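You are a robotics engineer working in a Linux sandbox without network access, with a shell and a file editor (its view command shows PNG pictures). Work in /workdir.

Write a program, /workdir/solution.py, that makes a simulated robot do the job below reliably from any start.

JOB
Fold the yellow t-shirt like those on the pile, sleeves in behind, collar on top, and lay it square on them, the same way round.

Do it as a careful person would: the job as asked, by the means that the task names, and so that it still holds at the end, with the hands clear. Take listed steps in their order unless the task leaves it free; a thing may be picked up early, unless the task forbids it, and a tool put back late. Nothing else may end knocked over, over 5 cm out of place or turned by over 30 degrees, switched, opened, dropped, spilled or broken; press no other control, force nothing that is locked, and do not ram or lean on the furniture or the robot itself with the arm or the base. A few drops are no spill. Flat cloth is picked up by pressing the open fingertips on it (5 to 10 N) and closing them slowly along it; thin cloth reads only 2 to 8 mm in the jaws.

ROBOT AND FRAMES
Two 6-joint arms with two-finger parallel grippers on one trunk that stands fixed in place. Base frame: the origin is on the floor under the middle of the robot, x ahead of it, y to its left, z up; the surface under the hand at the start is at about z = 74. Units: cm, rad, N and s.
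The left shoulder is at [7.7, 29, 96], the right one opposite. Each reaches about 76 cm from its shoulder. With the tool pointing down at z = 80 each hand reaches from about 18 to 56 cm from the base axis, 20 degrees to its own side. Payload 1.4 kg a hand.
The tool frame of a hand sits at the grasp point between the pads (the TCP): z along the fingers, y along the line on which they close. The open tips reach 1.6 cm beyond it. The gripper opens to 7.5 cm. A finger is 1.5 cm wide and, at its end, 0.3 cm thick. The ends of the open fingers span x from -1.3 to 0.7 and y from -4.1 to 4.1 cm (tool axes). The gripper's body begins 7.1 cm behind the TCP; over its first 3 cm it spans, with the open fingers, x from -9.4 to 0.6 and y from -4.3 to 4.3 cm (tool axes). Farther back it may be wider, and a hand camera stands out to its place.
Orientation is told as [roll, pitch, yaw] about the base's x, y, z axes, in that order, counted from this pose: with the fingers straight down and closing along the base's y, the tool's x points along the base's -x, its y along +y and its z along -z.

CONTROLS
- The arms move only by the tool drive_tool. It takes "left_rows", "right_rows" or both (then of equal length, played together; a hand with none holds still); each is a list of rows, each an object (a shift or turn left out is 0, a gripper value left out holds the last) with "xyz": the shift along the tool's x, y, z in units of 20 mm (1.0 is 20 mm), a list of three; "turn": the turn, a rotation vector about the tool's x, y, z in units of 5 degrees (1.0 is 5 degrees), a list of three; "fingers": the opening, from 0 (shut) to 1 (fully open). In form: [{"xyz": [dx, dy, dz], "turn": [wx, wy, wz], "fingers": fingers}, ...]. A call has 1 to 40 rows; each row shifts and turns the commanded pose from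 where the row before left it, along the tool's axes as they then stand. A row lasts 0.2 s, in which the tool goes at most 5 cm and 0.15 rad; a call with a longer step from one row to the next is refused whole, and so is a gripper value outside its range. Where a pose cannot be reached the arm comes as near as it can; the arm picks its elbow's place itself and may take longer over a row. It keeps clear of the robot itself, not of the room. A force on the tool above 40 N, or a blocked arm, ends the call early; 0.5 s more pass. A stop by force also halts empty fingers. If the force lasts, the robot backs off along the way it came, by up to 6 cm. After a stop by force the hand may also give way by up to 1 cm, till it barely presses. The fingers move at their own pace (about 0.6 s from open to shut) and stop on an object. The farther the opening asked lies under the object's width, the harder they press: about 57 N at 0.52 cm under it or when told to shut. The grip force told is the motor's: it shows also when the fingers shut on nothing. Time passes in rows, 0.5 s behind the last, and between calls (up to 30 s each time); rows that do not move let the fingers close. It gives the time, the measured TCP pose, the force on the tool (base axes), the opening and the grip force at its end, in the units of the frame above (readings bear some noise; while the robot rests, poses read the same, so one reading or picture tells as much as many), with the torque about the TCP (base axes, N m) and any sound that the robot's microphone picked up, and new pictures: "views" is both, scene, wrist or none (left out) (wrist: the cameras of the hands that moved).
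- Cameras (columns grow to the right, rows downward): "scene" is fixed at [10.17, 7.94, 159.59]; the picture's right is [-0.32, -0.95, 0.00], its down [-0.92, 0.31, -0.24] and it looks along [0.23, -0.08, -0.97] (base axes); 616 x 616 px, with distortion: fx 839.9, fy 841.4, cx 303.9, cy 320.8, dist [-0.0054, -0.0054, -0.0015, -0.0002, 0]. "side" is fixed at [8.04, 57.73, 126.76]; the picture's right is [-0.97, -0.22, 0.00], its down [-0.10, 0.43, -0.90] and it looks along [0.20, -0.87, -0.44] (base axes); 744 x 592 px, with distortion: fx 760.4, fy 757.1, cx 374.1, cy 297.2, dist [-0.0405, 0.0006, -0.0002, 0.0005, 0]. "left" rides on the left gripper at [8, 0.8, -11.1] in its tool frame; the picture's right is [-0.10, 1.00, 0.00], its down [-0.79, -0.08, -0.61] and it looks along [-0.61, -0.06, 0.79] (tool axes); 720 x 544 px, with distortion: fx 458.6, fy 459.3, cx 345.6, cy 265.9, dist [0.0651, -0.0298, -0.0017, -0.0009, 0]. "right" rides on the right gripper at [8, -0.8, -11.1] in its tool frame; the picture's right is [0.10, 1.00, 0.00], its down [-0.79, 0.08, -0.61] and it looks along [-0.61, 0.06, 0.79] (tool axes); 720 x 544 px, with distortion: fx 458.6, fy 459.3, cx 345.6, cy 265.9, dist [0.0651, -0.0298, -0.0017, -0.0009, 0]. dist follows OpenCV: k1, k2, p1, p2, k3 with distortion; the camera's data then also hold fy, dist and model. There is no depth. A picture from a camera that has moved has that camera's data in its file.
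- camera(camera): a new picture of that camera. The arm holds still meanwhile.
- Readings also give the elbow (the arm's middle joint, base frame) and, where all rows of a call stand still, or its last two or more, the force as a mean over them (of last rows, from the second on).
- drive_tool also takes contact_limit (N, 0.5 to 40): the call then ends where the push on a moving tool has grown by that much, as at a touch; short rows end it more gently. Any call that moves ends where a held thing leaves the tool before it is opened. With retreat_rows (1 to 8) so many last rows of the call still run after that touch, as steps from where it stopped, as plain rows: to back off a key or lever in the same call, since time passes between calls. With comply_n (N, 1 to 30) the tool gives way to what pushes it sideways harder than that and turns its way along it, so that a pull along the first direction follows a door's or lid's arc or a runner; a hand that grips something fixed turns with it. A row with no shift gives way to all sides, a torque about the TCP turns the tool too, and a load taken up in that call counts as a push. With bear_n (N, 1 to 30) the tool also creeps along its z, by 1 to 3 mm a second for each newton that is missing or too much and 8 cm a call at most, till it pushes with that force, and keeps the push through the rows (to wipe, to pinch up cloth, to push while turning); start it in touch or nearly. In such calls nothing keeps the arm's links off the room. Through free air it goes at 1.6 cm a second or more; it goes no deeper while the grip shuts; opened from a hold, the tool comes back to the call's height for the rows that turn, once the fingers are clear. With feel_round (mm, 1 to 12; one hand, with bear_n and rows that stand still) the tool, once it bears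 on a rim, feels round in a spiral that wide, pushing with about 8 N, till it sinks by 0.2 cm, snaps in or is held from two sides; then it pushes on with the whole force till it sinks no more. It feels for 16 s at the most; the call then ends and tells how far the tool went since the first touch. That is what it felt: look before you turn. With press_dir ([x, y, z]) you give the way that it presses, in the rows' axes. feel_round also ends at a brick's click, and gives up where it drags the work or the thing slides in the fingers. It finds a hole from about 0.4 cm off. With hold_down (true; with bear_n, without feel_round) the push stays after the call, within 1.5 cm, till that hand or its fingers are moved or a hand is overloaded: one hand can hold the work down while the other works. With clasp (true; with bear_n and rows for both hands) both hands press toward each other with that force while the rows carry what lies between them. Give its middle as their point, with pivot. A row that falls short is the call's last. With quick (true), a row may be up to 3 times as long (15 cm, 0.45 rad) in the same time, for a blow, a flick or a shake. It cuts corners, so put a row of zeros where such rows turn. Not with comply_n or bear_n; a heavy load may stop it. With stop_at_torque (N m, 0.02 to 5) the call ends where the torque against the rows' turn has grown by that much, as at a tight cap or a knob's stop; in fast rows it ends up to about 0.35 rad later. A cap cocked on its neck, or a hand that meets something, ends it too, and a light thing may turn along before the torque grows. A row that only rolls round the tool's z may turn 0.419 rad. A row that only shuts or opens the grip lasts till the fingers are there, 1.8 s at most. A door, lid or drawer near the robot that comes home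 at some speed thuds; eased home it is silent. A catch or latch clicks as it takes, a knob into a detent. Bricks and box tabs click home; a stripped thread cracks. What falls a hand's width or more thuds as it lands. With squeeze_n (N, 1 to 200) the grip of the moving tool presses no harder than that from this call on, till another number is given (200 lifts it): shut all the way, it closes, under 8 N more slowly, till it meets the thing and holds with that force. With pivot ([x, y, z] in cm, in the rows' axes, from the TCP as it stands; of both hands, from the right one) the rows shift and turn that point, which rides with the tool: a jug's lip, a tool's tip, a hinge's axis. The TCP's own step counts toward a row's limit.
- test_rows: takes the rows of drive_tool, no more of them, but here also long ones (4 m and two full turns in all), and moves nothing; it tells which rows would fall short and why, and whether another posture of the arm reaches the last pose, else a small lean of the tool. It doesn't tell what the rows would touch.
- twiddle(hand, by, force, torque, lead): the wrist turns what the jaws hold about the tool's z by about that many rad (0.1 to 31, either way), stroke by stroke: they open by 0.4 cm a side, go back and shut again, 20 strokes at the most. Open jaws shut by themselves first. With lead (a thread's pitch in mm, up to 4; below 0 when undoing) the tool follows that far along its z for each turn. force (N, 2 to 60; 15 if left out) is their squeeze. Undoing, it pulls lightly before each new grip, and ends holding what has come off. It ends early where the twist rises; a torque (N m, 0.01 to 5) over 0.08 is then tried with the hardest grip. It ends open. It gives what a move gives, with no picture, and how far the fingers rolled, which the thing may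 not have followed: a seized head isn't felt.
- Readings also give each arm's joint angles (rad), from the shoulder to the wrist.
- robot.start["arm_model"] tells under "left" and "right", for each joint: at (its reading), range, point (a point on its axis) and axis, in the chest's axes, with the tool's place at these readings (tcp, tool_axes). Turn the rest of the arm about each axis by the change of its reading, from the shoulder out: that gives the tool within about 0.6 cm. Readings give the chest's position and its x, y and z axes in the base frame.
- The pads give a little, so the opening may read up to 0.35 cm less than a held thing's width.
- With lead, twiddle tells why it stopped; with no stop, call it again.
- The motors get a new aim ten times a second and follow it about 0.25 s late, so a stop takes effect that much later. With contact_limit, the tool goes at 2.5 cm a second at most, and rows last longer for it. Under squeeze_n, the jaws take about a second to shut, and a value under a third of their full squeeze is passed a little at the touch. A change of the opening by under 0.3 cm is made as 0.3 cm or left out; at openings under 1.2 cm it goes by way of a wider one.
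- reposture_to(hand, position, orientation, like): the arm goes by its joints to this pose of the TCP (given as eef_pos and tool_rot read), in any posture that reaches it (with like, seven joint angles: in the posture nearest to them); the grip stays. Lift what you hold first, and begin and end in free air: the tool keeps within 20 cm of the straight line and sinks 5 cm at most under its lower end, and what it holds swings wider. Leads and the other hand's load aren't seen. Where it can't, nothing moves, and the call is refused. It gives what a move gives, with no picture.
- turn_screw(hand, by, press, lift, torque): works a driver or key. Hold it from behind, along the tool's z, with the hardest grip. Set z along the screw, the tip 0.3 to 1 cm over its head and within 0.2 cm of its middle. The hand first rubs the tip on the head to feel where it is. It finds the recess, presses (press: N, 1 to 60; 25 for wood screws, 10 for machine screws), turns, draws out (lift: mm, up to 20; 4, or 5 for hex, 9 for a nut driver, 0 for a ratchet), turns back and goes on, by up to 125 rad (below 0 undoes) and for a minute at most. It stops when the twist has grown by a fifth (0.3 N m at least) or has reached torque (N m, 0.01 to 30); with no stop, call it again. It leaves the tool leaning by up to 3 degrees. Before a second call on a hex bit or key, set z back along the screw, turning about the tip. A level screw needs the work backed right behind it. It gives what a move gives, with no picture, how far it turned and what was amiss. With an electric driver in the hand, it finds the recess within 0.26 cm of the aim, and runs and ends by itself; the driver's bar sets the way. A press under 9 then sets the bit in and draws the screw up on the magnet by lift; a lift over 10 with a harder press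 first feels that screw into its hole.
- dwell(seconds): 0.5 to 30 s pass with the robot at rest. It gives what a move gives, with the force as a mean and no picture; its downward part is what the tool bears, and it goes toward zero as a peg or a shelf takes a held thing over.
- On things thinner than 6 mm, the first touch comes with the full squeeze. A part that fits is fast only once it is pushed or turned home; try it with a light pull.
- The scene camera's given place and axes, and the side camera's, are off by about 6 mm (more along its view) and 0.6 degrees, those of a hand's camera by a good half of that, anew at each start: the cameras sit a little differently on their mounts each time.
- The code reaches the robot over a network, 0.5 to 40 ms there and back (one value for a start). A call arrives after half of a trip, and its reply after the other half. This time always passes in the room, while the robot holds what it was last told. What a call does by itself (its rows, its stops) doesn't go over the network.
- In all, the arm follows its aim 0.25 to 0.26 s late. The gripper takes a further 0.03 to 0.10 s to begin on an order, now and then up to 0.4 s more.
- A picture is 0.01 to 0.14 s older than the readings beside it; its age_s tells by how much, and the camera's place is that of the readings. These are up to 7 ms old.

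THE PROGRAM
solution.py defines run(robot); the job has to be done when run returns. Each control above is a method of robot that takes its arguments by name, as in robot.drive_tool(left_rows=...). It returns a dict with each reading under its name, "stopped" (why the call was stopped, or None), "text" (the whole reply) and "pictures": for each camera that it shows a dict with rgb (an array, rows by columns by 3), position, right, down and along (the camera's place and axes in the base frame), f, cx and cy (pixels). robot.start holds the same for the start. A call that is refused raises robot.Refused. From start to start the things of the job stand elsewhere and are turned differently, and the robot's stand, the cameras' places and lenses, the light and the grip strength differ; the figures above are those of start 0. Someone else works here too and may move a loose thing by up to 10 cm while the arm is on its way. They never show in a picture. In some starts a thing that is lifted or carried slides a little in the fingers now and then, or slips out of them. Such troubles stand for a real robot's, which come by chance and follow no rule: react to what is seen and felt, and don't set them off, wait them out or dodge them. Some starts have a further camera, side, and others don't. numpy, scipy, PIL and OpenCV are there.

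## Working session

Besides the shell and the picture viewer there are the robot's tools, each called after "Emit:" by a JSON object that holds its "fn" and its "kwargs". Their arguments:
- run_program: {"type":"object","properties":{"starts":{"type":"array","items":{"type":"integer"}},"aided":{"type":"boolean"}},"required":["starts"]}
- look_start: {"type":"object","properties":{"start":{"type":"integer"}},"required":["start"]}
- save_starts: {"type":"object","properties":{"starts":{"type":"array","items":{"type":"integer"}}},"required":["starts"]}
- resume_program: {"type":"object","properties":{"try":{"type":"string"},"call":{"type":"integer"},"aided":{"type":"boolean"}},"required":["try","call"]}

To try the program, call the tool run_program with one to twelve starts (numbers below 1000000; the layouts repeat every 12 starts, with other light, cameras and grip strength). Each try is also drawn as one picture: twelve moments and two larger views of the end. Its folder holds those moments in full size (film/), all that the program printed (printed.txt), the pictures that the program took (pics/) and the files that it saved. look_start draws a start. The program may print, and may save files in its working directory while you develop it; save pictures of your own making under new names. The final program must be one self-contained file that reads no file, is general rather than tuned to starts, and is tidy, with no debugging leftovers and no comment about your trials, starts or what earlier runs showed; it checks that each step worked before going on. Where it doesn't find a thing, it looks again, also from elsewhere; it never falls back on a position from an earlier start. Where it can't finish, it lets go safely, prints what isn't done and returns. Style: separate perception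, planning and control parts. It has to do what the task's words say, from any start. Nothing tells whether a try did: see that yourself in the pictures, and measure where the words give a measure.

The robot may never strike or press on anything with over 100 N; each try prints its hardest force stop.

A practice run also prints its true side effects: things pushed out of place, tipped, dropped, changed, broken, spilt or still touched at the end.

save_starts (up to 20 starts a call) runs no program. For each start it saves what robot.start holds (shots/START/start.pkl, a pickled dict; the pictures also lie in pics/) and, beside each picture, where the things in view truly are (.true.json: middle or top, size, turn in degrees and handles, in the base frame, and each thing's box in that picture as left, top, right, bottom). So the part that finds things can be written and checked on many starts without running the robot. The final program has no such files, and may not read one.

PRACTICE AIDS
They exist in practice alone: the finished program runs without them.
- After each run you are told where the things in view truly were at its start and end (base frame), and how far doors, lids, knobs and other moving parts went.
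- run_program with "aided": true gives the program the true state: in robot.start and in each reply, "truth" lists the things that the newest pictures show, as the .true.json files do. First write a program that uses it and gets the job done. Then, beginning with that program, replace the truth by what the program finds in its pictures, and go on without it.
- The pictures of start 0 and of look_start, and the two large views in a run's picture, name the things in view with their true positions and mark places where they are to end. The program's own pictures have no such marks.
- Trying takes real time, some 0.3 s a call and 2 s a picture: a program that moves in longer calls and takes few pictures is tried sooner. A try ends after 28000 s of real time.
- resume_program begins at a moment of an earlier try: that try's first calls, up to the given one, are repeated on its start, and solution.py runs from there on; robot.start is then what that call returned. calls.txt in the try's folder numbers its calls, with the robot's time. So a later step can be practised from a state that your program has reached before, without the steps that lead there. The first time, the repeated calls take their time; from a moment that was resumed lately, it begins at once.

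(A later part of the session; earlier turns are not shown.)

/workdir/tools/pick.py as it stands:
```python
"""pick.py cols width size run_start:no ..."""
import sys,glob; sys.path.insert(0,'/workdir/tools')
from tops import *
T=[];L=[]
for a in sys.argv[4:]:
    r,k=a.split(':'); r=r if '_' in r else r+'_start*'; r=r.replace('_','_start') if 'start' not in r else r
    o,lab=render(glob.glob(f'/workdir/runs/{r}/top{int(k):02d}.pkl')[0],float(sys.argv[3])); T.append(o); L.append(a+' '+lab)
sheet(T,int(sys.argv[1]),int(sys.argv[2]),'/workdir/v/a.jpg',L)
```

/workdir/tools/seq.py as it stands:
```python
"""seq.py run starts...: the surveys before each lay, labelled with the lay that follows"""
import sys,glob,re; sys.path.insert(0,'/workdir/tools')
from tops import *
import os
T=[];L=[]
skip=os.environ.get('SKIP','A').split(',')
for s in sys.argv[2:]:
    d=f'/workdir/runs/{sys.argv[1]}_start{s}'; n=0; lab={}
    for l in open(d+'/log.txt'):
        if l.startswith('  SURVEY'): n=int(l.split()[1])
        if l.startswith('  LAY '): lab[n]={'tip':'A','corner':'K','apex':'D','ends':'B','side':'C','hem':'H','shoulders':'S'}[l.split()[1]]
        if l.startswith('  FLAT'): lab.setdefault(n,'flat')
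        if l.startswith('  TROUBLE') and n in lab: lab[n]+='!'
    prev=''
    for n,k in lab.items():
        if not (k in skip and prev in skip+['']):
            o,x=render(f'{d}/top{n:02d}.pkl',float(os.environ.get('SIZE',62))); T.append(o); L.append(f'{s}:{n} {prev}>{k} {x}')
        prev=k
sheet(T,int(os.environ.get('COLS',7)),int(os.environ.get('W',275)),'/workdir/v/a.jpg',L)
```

```bash
cd /workdir && SKIP=Z COLS=7 W=275 python3 tools/seq.py 106 70 && cp v/a.jpg v/b.jpg && grep -vE "^t=|close|fill " runs/106_start70/log.txt | cut -c1-200 | sed -n 1,75p
```

```text
STEP get_bearings t 0.0 call 0
  T [[45.5, 28.3, 75.7], [45.7, 31.5, 74.1], [51.4, 30.3, 74.1], [45.0, 43.2, 74.1]] [54.3, 34.9, 74.4] 0.23 80.1
  SURVEY 1 area 267 t 5.0 cpu 3 real 9
  used slllllrrrrr {'left': array([-0.2,  0.1,  0.7,  1. ,  0. , -3.9,  0. , -0. ,  0.1]), 'right': array([-0.3,  0.2,  0.4,  2.8, -1.2, -0.9,  0. ,  0.1, -0.3]), 'scene': array([-0.1,  0.1,  0.3, -0.
  T [[45.5, 28.3, 75.7], [45.7, 31.5, 74.1], [51.4, 30.3, 74.1], [45.0, 43.2, 74.1]] [54.3, 34.9, 74.4] 0.23 80.1
  SURVEY 2 area 298 t 81.2 cpu 13 real 97
STEP spread t 81.2 call 78
  T [[45.5, 28.3, 75.7], [45.7, 31.5, 74.1], [51.4, 30.3, 74.1], [45.0, 43.2, 74.1]] [54.3, 34.9, 74.4] 0.23 80.1
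  SURVEY 3 area 268 t 86.2 cpu 14 real 101
  SEEN None (60.0,39.1,200) 0.36 -1
  pinch {'left': (array([43.2, 38.4]), 0.0, array([0., 0.]))} 0.2
  HELD [0.34] 0.0
  LAY tip (42.0,10.5,80)
STEP spread t 111.9 call 94
  T [[47.9, 24.2, 74.1], [48.5, 44.2, 74.1], [42.5, 44.6, 75.3], [43.5, 15.6, 77.6]] [49.4, 27.5, 75.6] 0.42 77.6
  SURVEY 4 area 495 t 115.7 cpu 17 real 219
  SEEN None (36.8,28.8,1) 0.26 -1
  pinch {'left': (array([47.6, 42.5]), 0.0, array([0., 0.]))} 0.08
  HELD [0.27] 0.0
  LAY tip (42.0,10.5,80)
STEP spread t 140.1 call 110
  T [[38.8, 30.8, 76.8], [43.7, 14.2, 76.2], [43.5, 33.2, 74.1], [59.0, 43.0, 77.3]] [43.6, 48.9, 75.2] 0.45 80.3
  SURVEY 5 area 545 t 143.6 cpu 20 real 321
  SEEN None (57.7,22.6,192) 0.35 -1
  ENDS 33.3 0.2
  LAY ends (34.5,34.5,350) 9.5
  pinch {'left': (array([45.7, 45.7]), 0.0, array([0., 0.])), 'right': (array([44.1, 12.5]), 0.0, array([23.,  6.]))} 0.24
  HELD [0.27, 0.29] 33.3
  GAP 33.3 43.6
STEP spread t 181.9 call 138
  T [[30.1, 37.2, 74.7], [30.1, 20.2, 75.8], [43.8, 37.8, 74.1], [55.0, 47.6, 74.3]] [37.0, 57.2, 74.2] 0.46 78.5
  SURVEY 6 area 568 t 203.0 cpu 26 real 510
  SEEN None (48.0,33.7,173) 0.37 -1
  APEX 34.7 0.5
  pinch {'left': (array([30.9, 19.9]), 0.0, array([0., 0.]))} 0.0
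  HELD [0.24] 0.0
  LAY tip (42.0,10.5,80)
STEP spread t 229.3 call 170
  T [[39.7, 30.5, 75.5], [40.2, 15.9, 74.6], [44.0, 34.2, 74.1], [58.7, 45.4, 75.6]] [43.3, 49.9, 74.2] 0.42 79.1
  SURVEY 7 area 516 t 235.7 cpu 30 real 628
  SEEN None (40.4,41.1,341) 0.29 -1
  pinch {'left': (array([45.2, 48.5]), 0.0, array([0., 0.]))} 0.0
  HELD [0.27] 0.0
  LAY tip (42.0,10.5,80)
STEP spread t 258.6 call 190
  T [[51.5, 40.3, 74.2], [49.8, 43.6, 74.4], [40.6, 27.7, 74.1], [55.1, 24.1, 74.3]] [42.3, 12.3, 74.9] 0.44 79.8
  SURVEY 8 area 519 t 262.0 cpu 33 real 712
  SEEN None (53.0,25.8,210) 0.31 -1
  ENDS 34.3 0.2
  LAY ends (34.5,34.5,350) 9.5
  pinch {'left': (array([50.2, 45.8]), 0.0, array([ 6., -1.])), 'right': (array([43.7, 12.1]), 0.0, array([24.,  0.]))} 0.23
  HELD [0.24, 0.31] 34.3
  GAP 34.3 42.7
STEP spread t 298.7 call 216
  T [[45.1, 44.4, 74.4], [47.1, 43.8, 74.2], [47.6, 21.9, 74.3], [44.1, 20.8, 75.5]] [28.6, 13.4, 71.6] 0.53 78.2
  SURVEY 9 area 627 t 322.1 cpu 39 real 890
  SEEN None (30.9,31.9,284) 0.56 1
  APEX 29.0 0.3
  pinch {'left': (array([30.3, 14.3]), 0.0, array([0., 0.]))} 0.04
  weak left 0.0
  weak left 0.0
  HELD [0.24] 0.0
  LAY tip (42.0,10.5,80)
STEP spread t 371.5 call 256
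  T [[43.9, 46.0, 74.2], [44.5, 43.8, 74.4], [52.4, 25.8, 74.6], [36.9, 33.6, 74.2]] [42.8, 14.0, 74.2] 0.45 78.6
  SURVEY 10 area 540 t 378.4 cpu 45 real 1099
  SEEN None (52.7,36.9,191) 0.33 -1
  pinch {'left': (array([49.1, 48.1]), 0.0, array([0., 0.]))} 0.09
  HELD [0.27] 0.0
  LAY tip (42.0,10.5,80)
STEP spread t 402.1 call 276
  T [[46.8, 16.3, 75.9], [48.4, 28.4, 75.6], [39.6, 47.3, 74.1], [48.5, 42.5, 77.5]] [50.9, 48.0, 74.5] 0.43 79.0
  SURVEY 11 area 516 t 408.9 cpu 48 real 1180
  SEEN None (54.7,32.3,190) 0.33 -1
  ENDS 33.9 0.5
```

View /workdir/v/b.jpg

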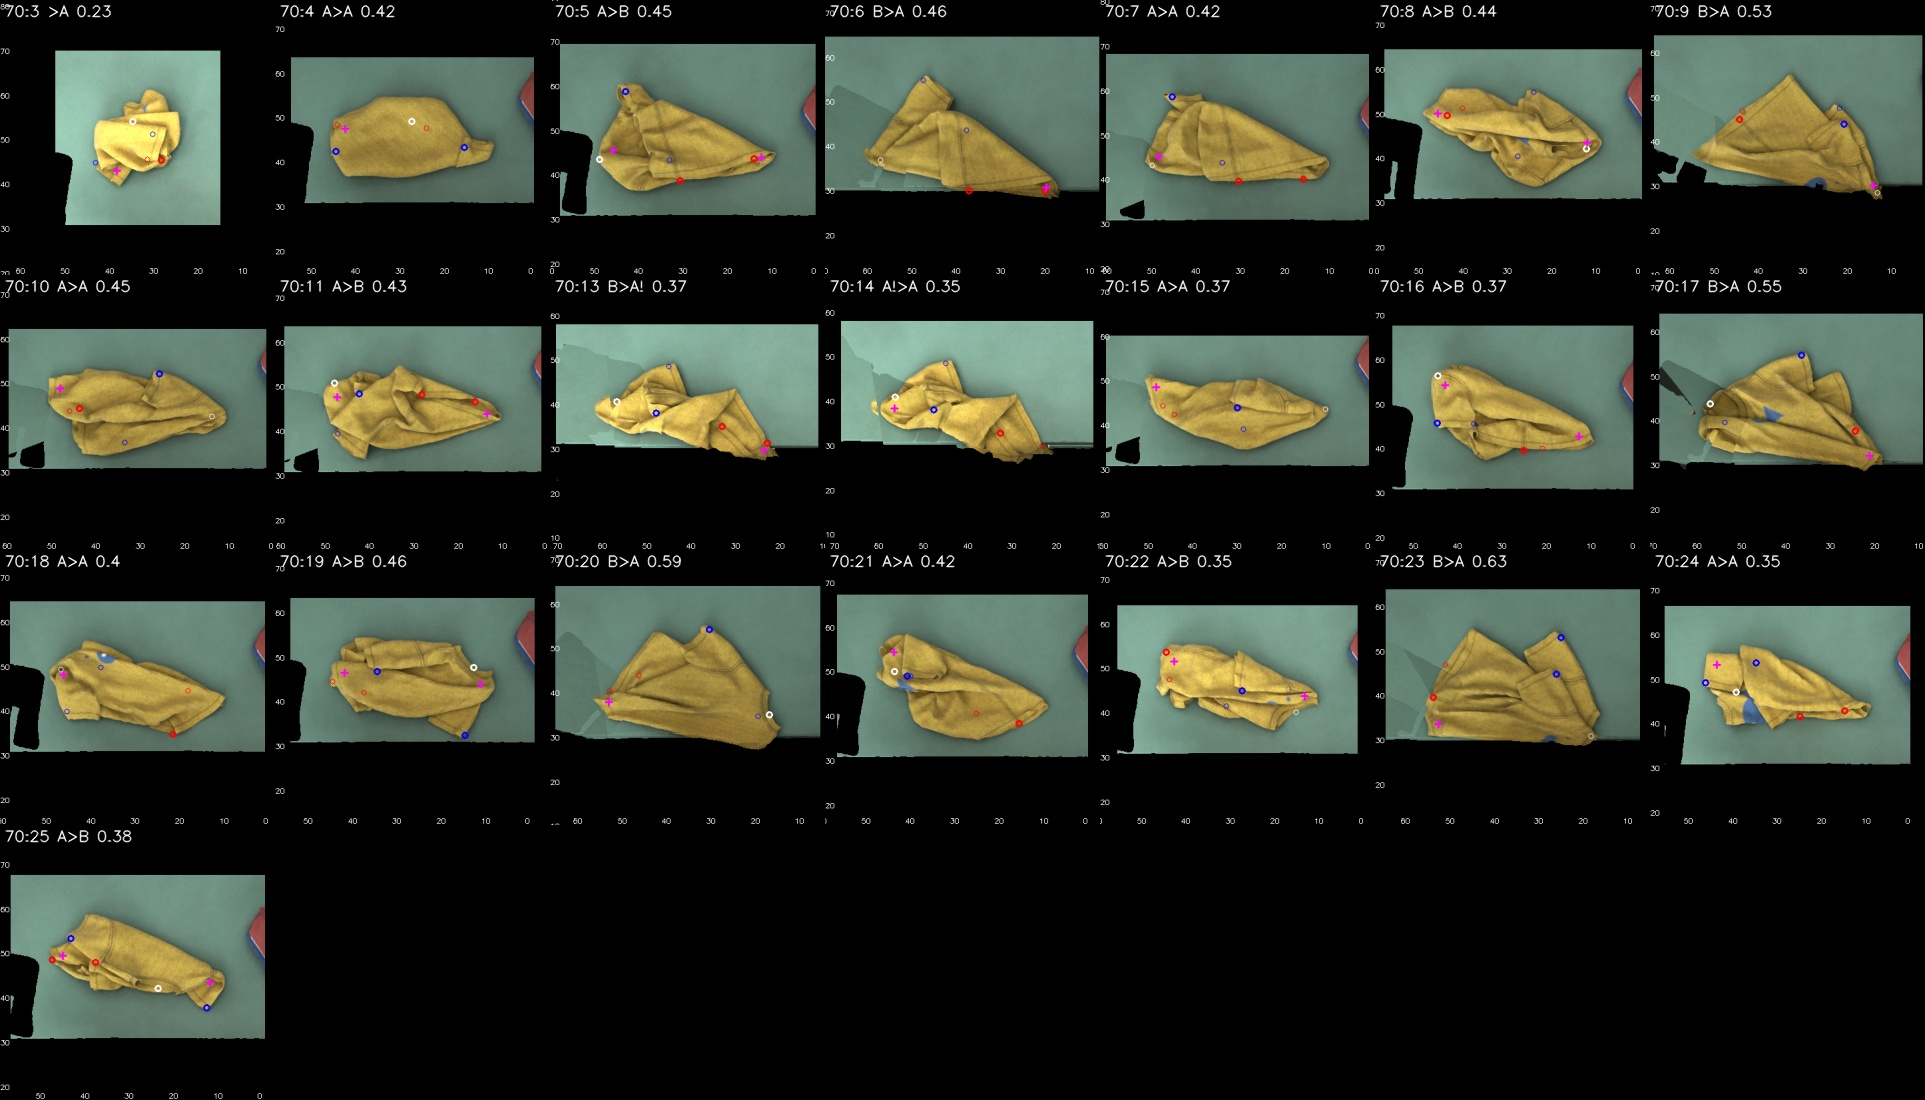

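```bash
cd /workdir && cat tools/after.py | head -30; for s in 60 61 63 64 65 66 67 68 69 71; do echo "== $s"; grep -E "STRIP|HALVE|PACKET|overhang|FINAL|TROUBLE the shirt is not|UNCOV" runs/106_start$s/log.txt | cut -c1-150; done; python3 tools/after.py 106 'PACKET' 8 240 34
```

```text
"""after.py run key [cols width size]: sheet of the surveys last made before log lines starting with key"""
import glob,re,os,sys
picks=[]
for d in sorted(glob.glob(f'/workdir/runs/{sys.argv[1]}_start*'),key=lambda d:int(d.split('start')[-1])):
    n=0
    for l in open(d+'/log.txt'):
        if 'SURVEY' in l: n=int(l.split()[1])
        if re.match(sys.argv[2],l.strip()):
            for o in map(int,os.environ.get('O','0').split(',')):
                p=f"{sys.argv[1]}_{d.split('start')[-1]}:{n+o}"
                if p not in picks and os.path.exists(d+f'/top{n+o:02d}.pkl'): picks.append(p)
print(len(picks)); os.system('python3 /workdir/tools/pick.py '+' '.join(sys.argv[3:6] or ['8','235','56'])+' '+' '.join(picks))
== 60
  STRIP (41.9,4.2,173) size [38.1 16.7] h0.6 fill 0.90 stray 0.5
  HALVE (26.8,5.4,353) held [15.1  0.7] hem [0.3 0.2] 16.7
  PACKET (47.8,3.5,357) size [20.  16.1] h1.5 fill 0.89 stray 0.6 [ 1.1 -1.8]
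  overhang [-0.  -0.5] bites [3.3 3.3]
  PACKET (48.1,0.8,339) size [20.3 16. ] h1.5 fill 0.93 stray 0.2 [ 0.8 -0.6]
  overhang [-4.4  3. ] bites [2.1 4.1]
  PACKET (47.9,-0.5,329) size [20.1 16. ] h1.5 fill 0.93 stray 0.4 [ 0.8 -0.3]
  overhang [-7.4  4.2] bites [1.6 3.6]
  FINAL (37.0,-35.3,339) size [19.4 16.1] h8.0 fill 0.90 stray 0.3 [-0.4  0. ] -3.0 edges 1.4 [ 1.7 -1.2]
  UNCOVERED -0.0
== 61
  STRIP (44.0,16.2,181) size [39.7 17.4] h0.6 fill 0.92 stray 0.6
  HALVE (28.4,16.1,1) held [15.6 -0.1] hem [-1.5 -0.8] 18.7
  PACKET (47.4,15.3,360) size [19.3 19.2] h1.5 fill 0.94 stray 0.8 [-1.5  1.4]
  overhang [-0.1  0.4] bites [4.  4.4]
  FINAL (33.1,-21.4,2) size [19.1 20.3] h8.0 fill 0.90 stray 0.7 [-0.3  0.8] 3.0 edges 2.5 [-0.8  2.7]
  UNCOVERED 1.6
  STRIP (43.9,13.0,172) size [37.6 17.7] h0.6 fill 0.92 stray 0.7
  HALVE (29.5,14.9,352) held [14.5  0. ] hem [ 0.3 -0.5] 17.4
  PACKET (48.2,12.2,350) size [19.2 18.3] h1.5 fill 0.93 stray 0.8 [ 0.  -0.1]
  overhang [-0.2  0.1] bites [3.8 3.9]
  FINAL (33.1,-21.8,3) size [18.7 19.4] h8.5 fill 0.91 stray 0.2 [-0.1  0.5] 4.0 edges 1.7 [0.3 1.4]
  UNCOVERED 1.8
== 63
  STRIP (44.7,7.7,176) size [38.6 16.9] h0.6 fill 0.92 stray 0.9
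  HALVE (29.2,8.6,356) held [15.5  0.2] hem [0.5 0.9] 17.2
  PACKET (49.8,8.4,355) size [18.7 18.2] h1.5 fill 0.94 stray 0.6 [-0.7  0.3]
  overhang [0.4 0.3] bites [4.2 4.1]
== 64
  STRIP (43.2,1.1,179) size [36.7 16.7] h0.6 fill 0.90 stray 0.8
  HALVE (28.5,0.6,359) held [14.7  0.7] hem [0.5 0.3] 16.7
  PACKET (49.9,1.4,0) size [19.2 20.6] h1.5 fill 0.89 stray 0.6 [-0.3 -1.9]
  TROUBLE the shirt is not folded neatly
  STRIP (44.7,-0.5,185) size [38.1 16.7] h0.6 fill 0.92 stray 0.6
  HALVE (29.7,-1.3,5) held [15.  -0.5] hem [ 0.2 -0.2] 17.1
  PACKET (49.4,-0.9,5) size [18.7 17.8] h1.5 fill 0.93 stray 0.5 [0.7 1.1]
  overhang [0. 1.] bites [3.8 4.8]
  FINAL (35.9,-37.2,15) size [19.2 17.6] h8.5 fill 0.90 stray 0.4 [-0.3 -0.4] 8.0 edges 2.2 [1.3 0.6]
  UNCOVERED 1.4
== 65
  STRIP (44.2,1.4,178) size [38.3 18.1] h0.6 fill 0.89 stray 0.7
  HALVE (30.3,2.2,358) held [13.9 -0.4] hem [0.  0.6] 20.5
  PACKET (47.9,1.7,354) size [19.1 21.6] h1.5 fill 0.88 stray 0.7 [-0.6  0.8]
  TROUBLE the shirt is not folded neatly
  STRIP (43.5,-0.4,179) size [37.7 17.7] h0.6 fill 0.92 stray 0.6
  HALVE (29.7,0.3,359) held [13.9 -0.4] hem [ 0.3 -0.8] 16.8
  PACKET (48.1,-1.5,356) size [19.7 20.6] h1.5 fill 0.87 stray 0.2 [ 0.7 -0.5]
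  overhang [1.  0.1] bites [4.6 3.7]
  FINAL (30.3,-39.9,4) size [18.6 20.7] h8.0 fill 0.89 stray 0.5 [ 0.9 -0. ] 2.0 edges 1.4 [ 0.4 -1.7]
  UNCOVERED 1.6
== 66
  STRIP (47.5,4.7,169) size [37.4 17.6] h0.6 fill 0.93 stray 0.6
  HALVE (33.4,7.8,349) held [14.5 -0.4] hem [0.6 0.5] 15.8
  PACKET (49.0,5.1,348) size [19.2 18.3] h1.5 fill 0.94 stray 0.4 [1.1 0.5]
  overhang [1.3 0.6] bites [4.4 3.7]
  FINAL (50.1,-22.8,345) size [19.2 18. ] h8.5 fill 0.91 stray 0.4 [-0.1  0.9] 5.0 edges 1.8 [1.6 0.5]
  UNCOVERED 1.1
== 67
  STRIP (43.6,10.3,177) size [38.5 16.1] h0.6 fill 0.89 stray 1.0
  HALVE (29.1,11.4,357) held [14.6 -0.2] hem [-0.3 -1.1] 16.1
  PACKET (49.3,8.6,3) size [20.7 16.7] h1.5 fill 0.84 stray 0.7 [-0.3 -0.6]
  overhang [ 0.4 -0.3] bites [3.5 3.2]
  FINAL (31.6,-26.4,357) size [18.4 16.6] h8.5 fill 0.88 stray 0.6 [-0.8 -0.3] -3.0 edges 1.6 [ 0.9 -0.9]
  UNCOVERED 1.1
== 68
  STRIP (44.1,8.8,176) size [37.1 17.9] h0.6 fill 0.91 stray 0.7
  HALVE (29.3,9.5,356) held [14.7  0.2] hem [ 0.  -0.6] 18.2
  PACKET (48.6,8.1,353) size [18.7 18.8] h1.5 fill 0.94 stray 0.3 [ 0.1 -1. ]
  overhang [-0.4  0.2] bites [4.  4.2]
  FINAL (47.6,-26.1,358) size [18.9 19.3] h8.0 fill 0.92 stray 0.3 [0.2 0. ] 4.0 edges 1.4 [0.6 0. ]
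  UNCOVERED 1.1
== 69
  STRIP (50.4,9.2,177) size [37.9 17.3] h0.6 fill 0.95 stray 0.4
  HALVE (35.0,9.9,357) held [15.4  0.1] hem [-0.4  0.2] 15.7
  PACKET (49.4,8.7,354) size [19.6 18.6] h1.5 fill 0.93 stray 0.3 [0.6 0.2]
  overhang [0.4 2.4] bites [3.6 5.2]
  FINAL (42.4,-25.1,353) size [21.8 18.2] h8.0 fill 0.88 stray 0.5 [-0.6  1. ] -7.0 edges 3.4 [1.1 0.8]
  UNCOVERED -0.0
== 71
  STRIP (48.6,19.8,190) size [36.9 18.6] h0.6 fill 0.91 stray 0.5
  HALVE (35.8,16.7,10) held [13.1  0.8] hem [1.2 1.3] 19.0
  PACKET (48.5,20.3,27) size [16.  20.7] h1.5 fill 0.91 stray 0.2 [1.5 1. ]
  TROUBLE the shirt is not folded neatly
15
```

View /workdir/v/a.jpg

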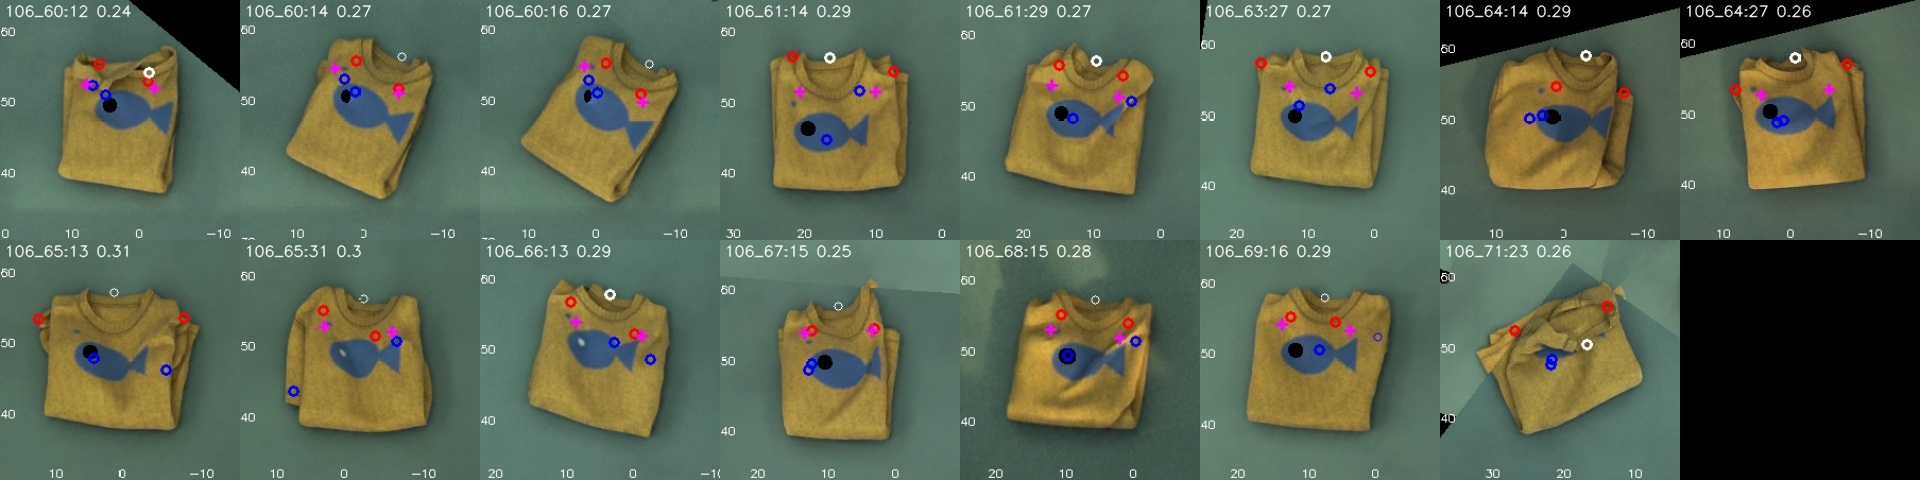

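```bash
cd /workdir && python3 tools/after.py 106 'FINAL' 5 380 32; awk '/PACKET/{p=1} p' runs/106_start60/log.txt | grep -vE "^  T |fill " | cut -c1-190 | sed -n 1,34p
```

```text
9
  overhang [-0.  -0.5] bites [3.3 3.3]
  pinch {'left': (array([52.6,  8.1]), 1.0, array([  5., -15.])), 'right': (array([52. , -1.5]), -2.0, array([13., 13.]))} 0.32
t=398.8 (8s) l:[52.5 10.5 79.8] e[-0.2 0.1 0.3] 1.0d F[-0. -0. 1.] w4.59 r:[51.2 -3.5 79.5] e[-0.7 0.2 0. ] 1.9d F[-1. 0. 0.] w4.59  
t=399.5 (1s) l:[52.7 10.5 79.8] e[0. 0.1 0.3] 0.6d F[-0. 1. 1.] w4.59 r:[51.5 -3.7 79.4] e[-0.4 0.1 -0.1] 1.0d F[-2. -1. 1.] w4.59  
  close left [-0.1  1.8] 0.23
  close right [-0.4  0. ] 0.38
t=400.9 (5s) l:[52.5 10.6 77.3] e[-0.  0.1 0.3] 0.4d F[0. 1. 1.] w4.59  
t=405.3 (36s) l:[52.9 8.3 74.3] e[ 0.5 0.1 -0. ] 1.1d F[-0. 3. 10.] w0.18  
  weak left 0.18
t=406.2 (7s) l:[52.8 8. 74.4] e[ 0.4 -0.3 0. ] 1.5d F[-1. 1. 11.] w2.48  
t=407.1 (6s) l:[52.8 8.3 75.6] e[ 0.2 -0. -0.7] 0.7d F[ 2. 0. -1.] w2.52  
t=408.4 (8s) l:[52.5 10.5 77.2] e[ 0.1 0. -0.6] 0.8d F[ 4. -1. -1.] w5.51  
t=414.0 (27s) l:[52.5 9.7 74. ] e[0.3 2. 0. ] 3.7d F[-2. 8. 11.] w0.0  
  weak left 0.0
t=414.9 (7s) l:[52.5 8.5 74.3] e[0.3 0.8 0.3] 1.2d F[ 2. 3. 15.] w2.52  
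t=415.8 (7s) l:[52.6 8. 75.5] e[ 0.3 0.2 -0.6] 1.0d F[ 0. -1. -1.] w2.52  
t=417.1 (10s) l:[52.5 10. 77.4] e[ 0.3 0. -0.5] 1.0d F[ 4. -2. -1.] w6.4  
t=423.1 (30s) l:[52.4 8.8 74. ] e[0.3 2. 0. ] 4.0d F[-3. 10. 10.] w0.0  
  weak left 0.0
t=424.0 (5s) l:[52.3 7.7 74.3] e[0.3 0.9 0.3] 2.3d F[-3. 5. 13.] w2.52  
t=424.9 (5s) l:[52.5 6.9 75.5] e[ 0.3 0.1 -0.7] 1.1d F[-1. 0. -2.] w2.52  
t=425.6 (5s) l:[52.4 6.9 75.7] e[ 0.2 0.1 -0.5] 0.9d F[ 5. -1. -2.] w2.52  
  violation 0.18
t=427.8 (11s) l:[52.4 7. 81.9] e[ 0.2 0.2 -0.7] 1.1d F[ 0. 0. -1.] w2.52  
  TROUBLE a pinch took no hold
STEP lay_on_pile t 427.8 call 286
t=432.1 (4s) l:[28.1 44.1 99.5] e[ 0.1 0.1 -0.5] 1.0d F[ 0. -0. -2.] w7.47  
t=435.8 (3s) r:[ 29.8 -34.2 101. ] e[ 0.1 -0. -0.6] 0.9d F[ 2. -0. 1.] w7.51  
t=436.5 (1s) r:[ 29.6 -34.2 101. ] e[-0.1 -0.1 -0.5] 0.7d F[2. 0. 2.] w7.51  
t=439.4 (3s) r:[ 32.8 -40.8 101.4] e[-0.4 0.1 -0.5] 1.9d F[-1. 0. -0.] w7.51  
t=440.1 (1s) r:[ 32.9 -40.8 101.4] e[-0.2 0.1 -0.5] 0.5d F[-2. 0. 0.] w7.51  
t=445.1 (5s) r:[ 35.2 -29.1 101.4] e[-0. -0. -0.5] 2.0d F[-3. 0. -2.] w7.51  
t=445.9 (0s) r:[ 35.1 -29. 101.5] e[-0.1 0.1 -0.4] 0.4d F[-2. -0. -2.] w7.51  
  SURVEY 13 area 296 t 445.9 cpu 49 real 1475
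```

View /workdir/v/a.jpg

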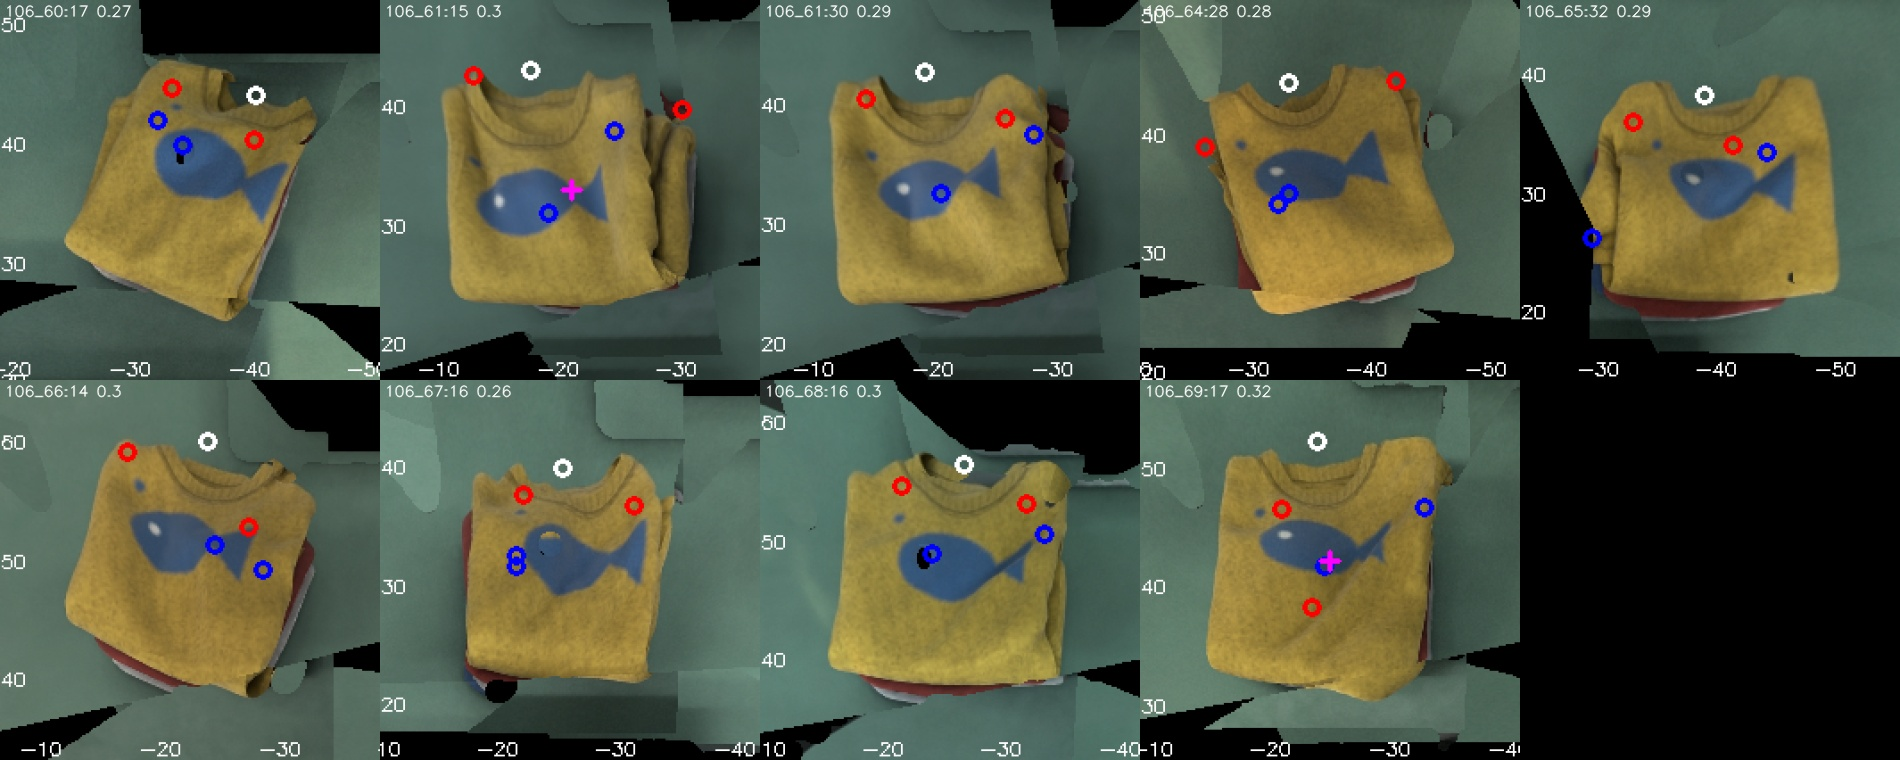

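```bash
cd /workdir && SKIP=A COLS=8 W=240 python3 tools/seq.py 106 62 63 69 && grep -hE "TROUBLE" runs/106_start{62,69,71}/log.txt | cut -c1-420
```

```text
  TROUBLE a move ended early: row 5 (row 5: joint 6 at its end (1 is at the shoulder); short by 0.8 cm and 0.017 rad)
  TROUBLE a pinch took no hold
  TROUBLE a pinch took no hold
  TROUBLE no safe way for the arms
  TROUBLE a pinch took no hold
  TROUBLE the shirt is not folded neatly
  TROUBLE a pinch took no hold
```

View /workdir/v/a.jpg

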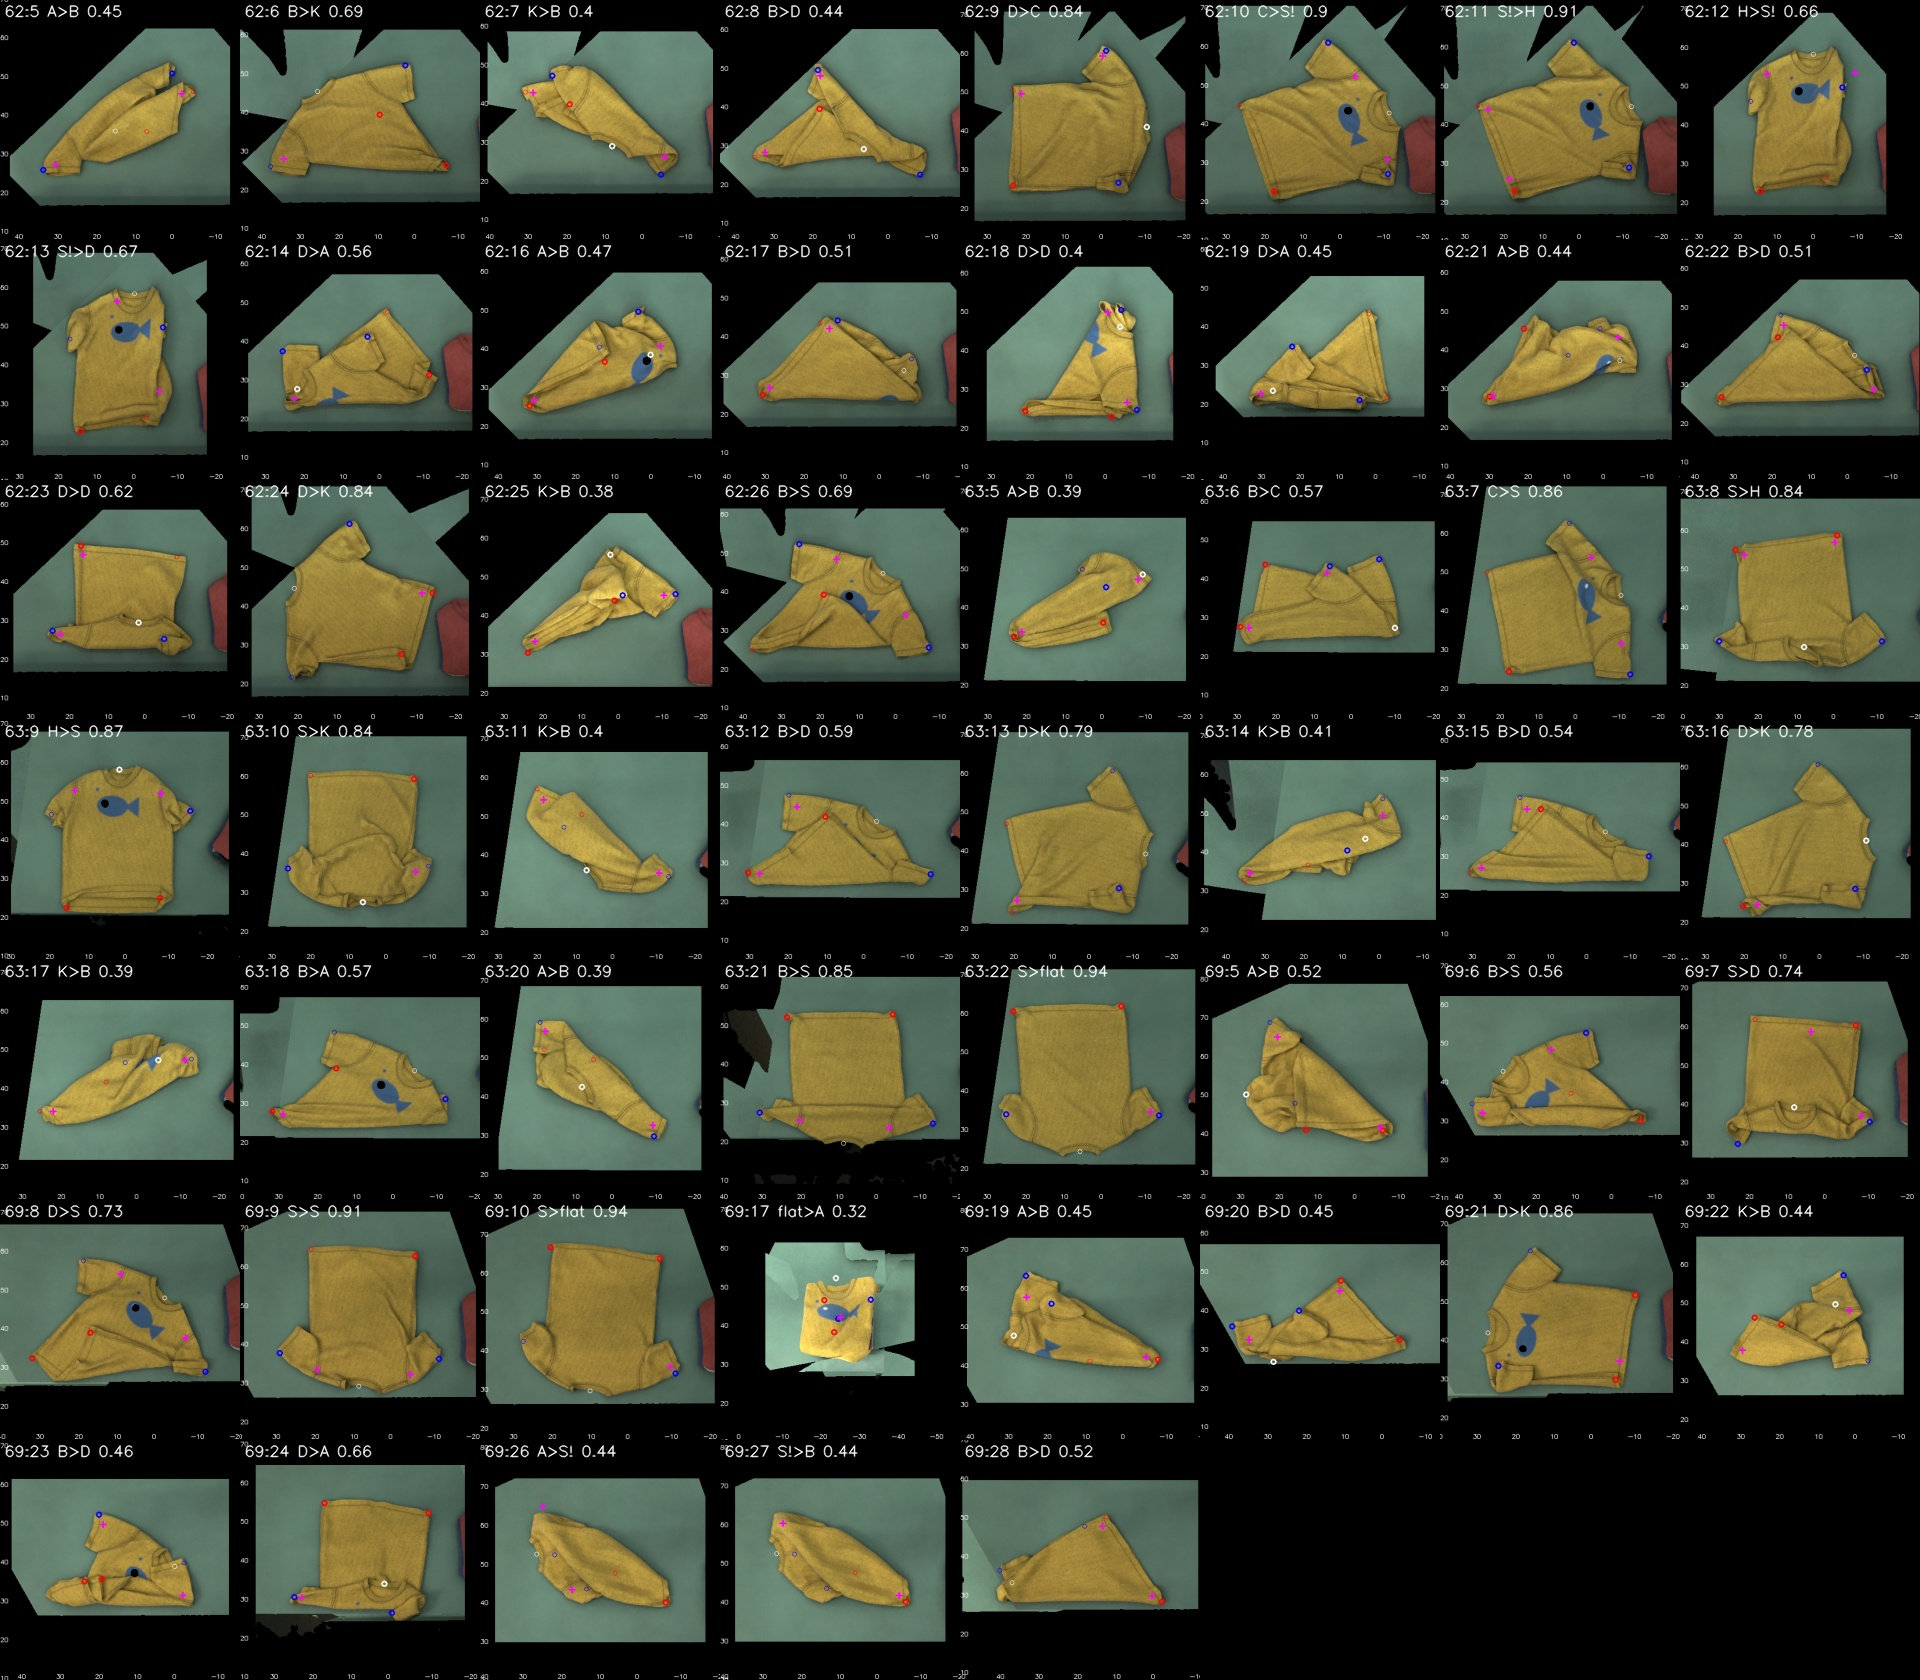

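```bash
cd /workdir && f(){ awk "/SURVEY $2 /{p=1} /LAY /{if(p){print; exit}} p" runs/106_start$1/log.txt | grep -vE "^t=|^  T |fill |STEP" | cut -c1-150; }; for a in "63 10" "63 12" "63 15" "63 13" "69 7" "69 23" "69 24" "62 23" "62 13"; do echo "== $a"; f $a; done; cat dev/lanes.py
```

```text
== 63 10
  SURVEY 10 area 1017 t 385.5 cpu 50 real 1254
  FLAT (42.7,7.3,177) folds[] misfit 1.02 [24. 25.] None
  AGAIN 0.8 35.6
  SEEN ('(43.4,8.9,172) folds[(262, 13.2)] misfit 0.98', -1) (44.5,8.4,183) 0.36 -1
  option hem 1.6 -9 0.67
  option side 12.7 -83 0.91
  corner [-19.   14.1] left 0.4 -0.6
  corner [  7.5 -22.4] left 0.0 -1.0
  corner [  7.5 -22.4] right 0.1 -0.7
  corner [-19.  -14.1] left 2.0 3.6
  corner [-19.  -14.1] right 0.4 2.3
  pinch {'left': (array([35.3, -7. ]), 0.0, array([ 6., -2.]))} 0.04
  close left [0.  0.1] 0.45
  HELD [0.35] 0.0
  LAY corner (33.0,-10.5,60)
== 63 12
  SURVEY 12 area 699 t 471.0 cpu 57 real 1646
  SEEN ('(27.4,7.9,322) folds[(218, 3.1)] misfit 0.52', -1) (26.8,7.9,323) 0.18 -1
  option shoulders 26.1 142 1.02
  option side 9.0 65 0.8
  APEX 19.8 1.0
  LAY apex (25.5,4.5,0) 1.6
== 63 15
  SURVEY 15 area 639 t 596.4 cpu 70 real 2100
  SEEN None (25.8,11.0,336) 0.28 -1
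  APEX 19.2 0.8
  LAY apex (25.5,4.5,0) 1.6
== 63 13
  SURVEY 13 area 957 t 518.9 cpu 62 real 1840
  SEEN ('(43.0,3.6,284) folds[(103, 10.9)] misfit 1.10', -1) (42.6,3.9,291) 0.3 -1
  option shoulders 8.3 106 1.03
  option side 27.5 179 1.09
  corner [-19.   14.1] left 0.2 -0.8
  corner [-19.   14.1] right 0.3 -0.8
  corner [ 7.5 22.4] left 0.1 1.8
  corner [ 7.5 22.4] right 0.2 1.9
  pinch {'left': (array([27.2, 19.3]), 0.0, array([0., 0.]))} 0.18
  close left [ 0.  -0.3] 0.56
  HELD [0.22] 0.0
  LAY corner (33.0,36.0,290)
== 69 7
  SURVEY 7 area 899 t 235.0 cpu 28 real 676
  FLAT (43.7,7.4,174) folds[] misfit 1.99 [25. 10.] None
  AGAIN 0.47 33.4
  SEEN ('(42.6,7.1,176) folds[(8, 10.0)] misfit 0.98', -1) (50.4,2.9,83) 0.4 -1
  APEX 25.3 1.4
  LAY apex (30.0,7.5,0) 2.4
== 69 23
  SURVEY 23 area 540 t 810.6 cpu 84 real 2601
  SEEN None (32.2,17.9,322) 0.41 1
  APEX 27.5 0.3
  LAY apex (30.0,7.5,0) 2.4
== 69 24
  SURVEY 24 area 789 t 873.5 cpu 92 real 2788
  SEEN ('(35.1,5.4,175) folds[(0, 7.9)] misfit 1.18', 1) (37.8,7.8,357) 0.35 -1
  pinch {'left': (array([30.4, 23. ]), 0.0, array([0., 0.]))} 0.02
  close left [0. 0.] 0.58
  HELD [0.26] 0.0
  LAY tip (40.5,-7.5,70)
== 62 23
  SURVEY 23 area 739 t 883.9 cpu 93 real 3110
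  SEEN ('(29.3,6.0,175) folds[(1, 6.6)] misfit 0.94', 1) (40.7,10.1,177) 0.35 -1
  APEX 21.5 4.1
  LAY apex (25.5,7.5,0) 1.5
== 62 13
  SURVEY 13 area 808 t 487.8 cpu 54 real 1661
  SEEN ('(41.8,-0.5,353) folds[(278, 6.6)] misfit 1.09', 1) (40.9,1.4,359) 0.31 1
  option shoulders 5.6 0 0.99
  APEX 25.7 0.8
  LAY apex (25.5,7.5,0) 1.5
import sys,glob,pickle; sys.path[:0]=['/workdir','/workdir/dev']
import lib as S, fake, devtools, numpy as np, os
os.makedirs('/tmp/fake_start0',exist_ok=True); os.chdir('/tmp/fake_start0')
for n in range(48,60):
    job=S.Job(fake.Fake(n)); s=pickle.load(open(sorted(glob.glob(f'/workdir/runs/105_start{n}/state0*.pkl'))[1],'rb'))
    job.room.seen=s['seen']; job.room.pile=devtools._unpack(s['pile'],vars(S)); job.room.update(); o=f'{n}:'
    def f(lay,hands,gap):
        l,c=job.sites.lane(lay,hands,gap); return f' |{devtools.show(l).replace(".0","")} {c:.0f} c{job.sites.parts[0]:.0f} s{job.sites.parts[1]:.0f}'
    for h in (S.SHOULDER_HANG,)+S.OTHER_HANGS: o+=f(h.lay(),S.HANDS,h.width)
    o+=' B'+f(S.BY_BOTH_ENDS,S.HANDS,45)+' D'+f(S.BY_APEX,S.HANDS,33)+f(S.BY_APEX,S.HANDS,44)+'\n     '
    for e,l in S.BY_CORNER.items():
        for h in S.HANDS: o+=f' {e[0]}end {h[0]}'+f(l,[h],0)
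    print(o)
```

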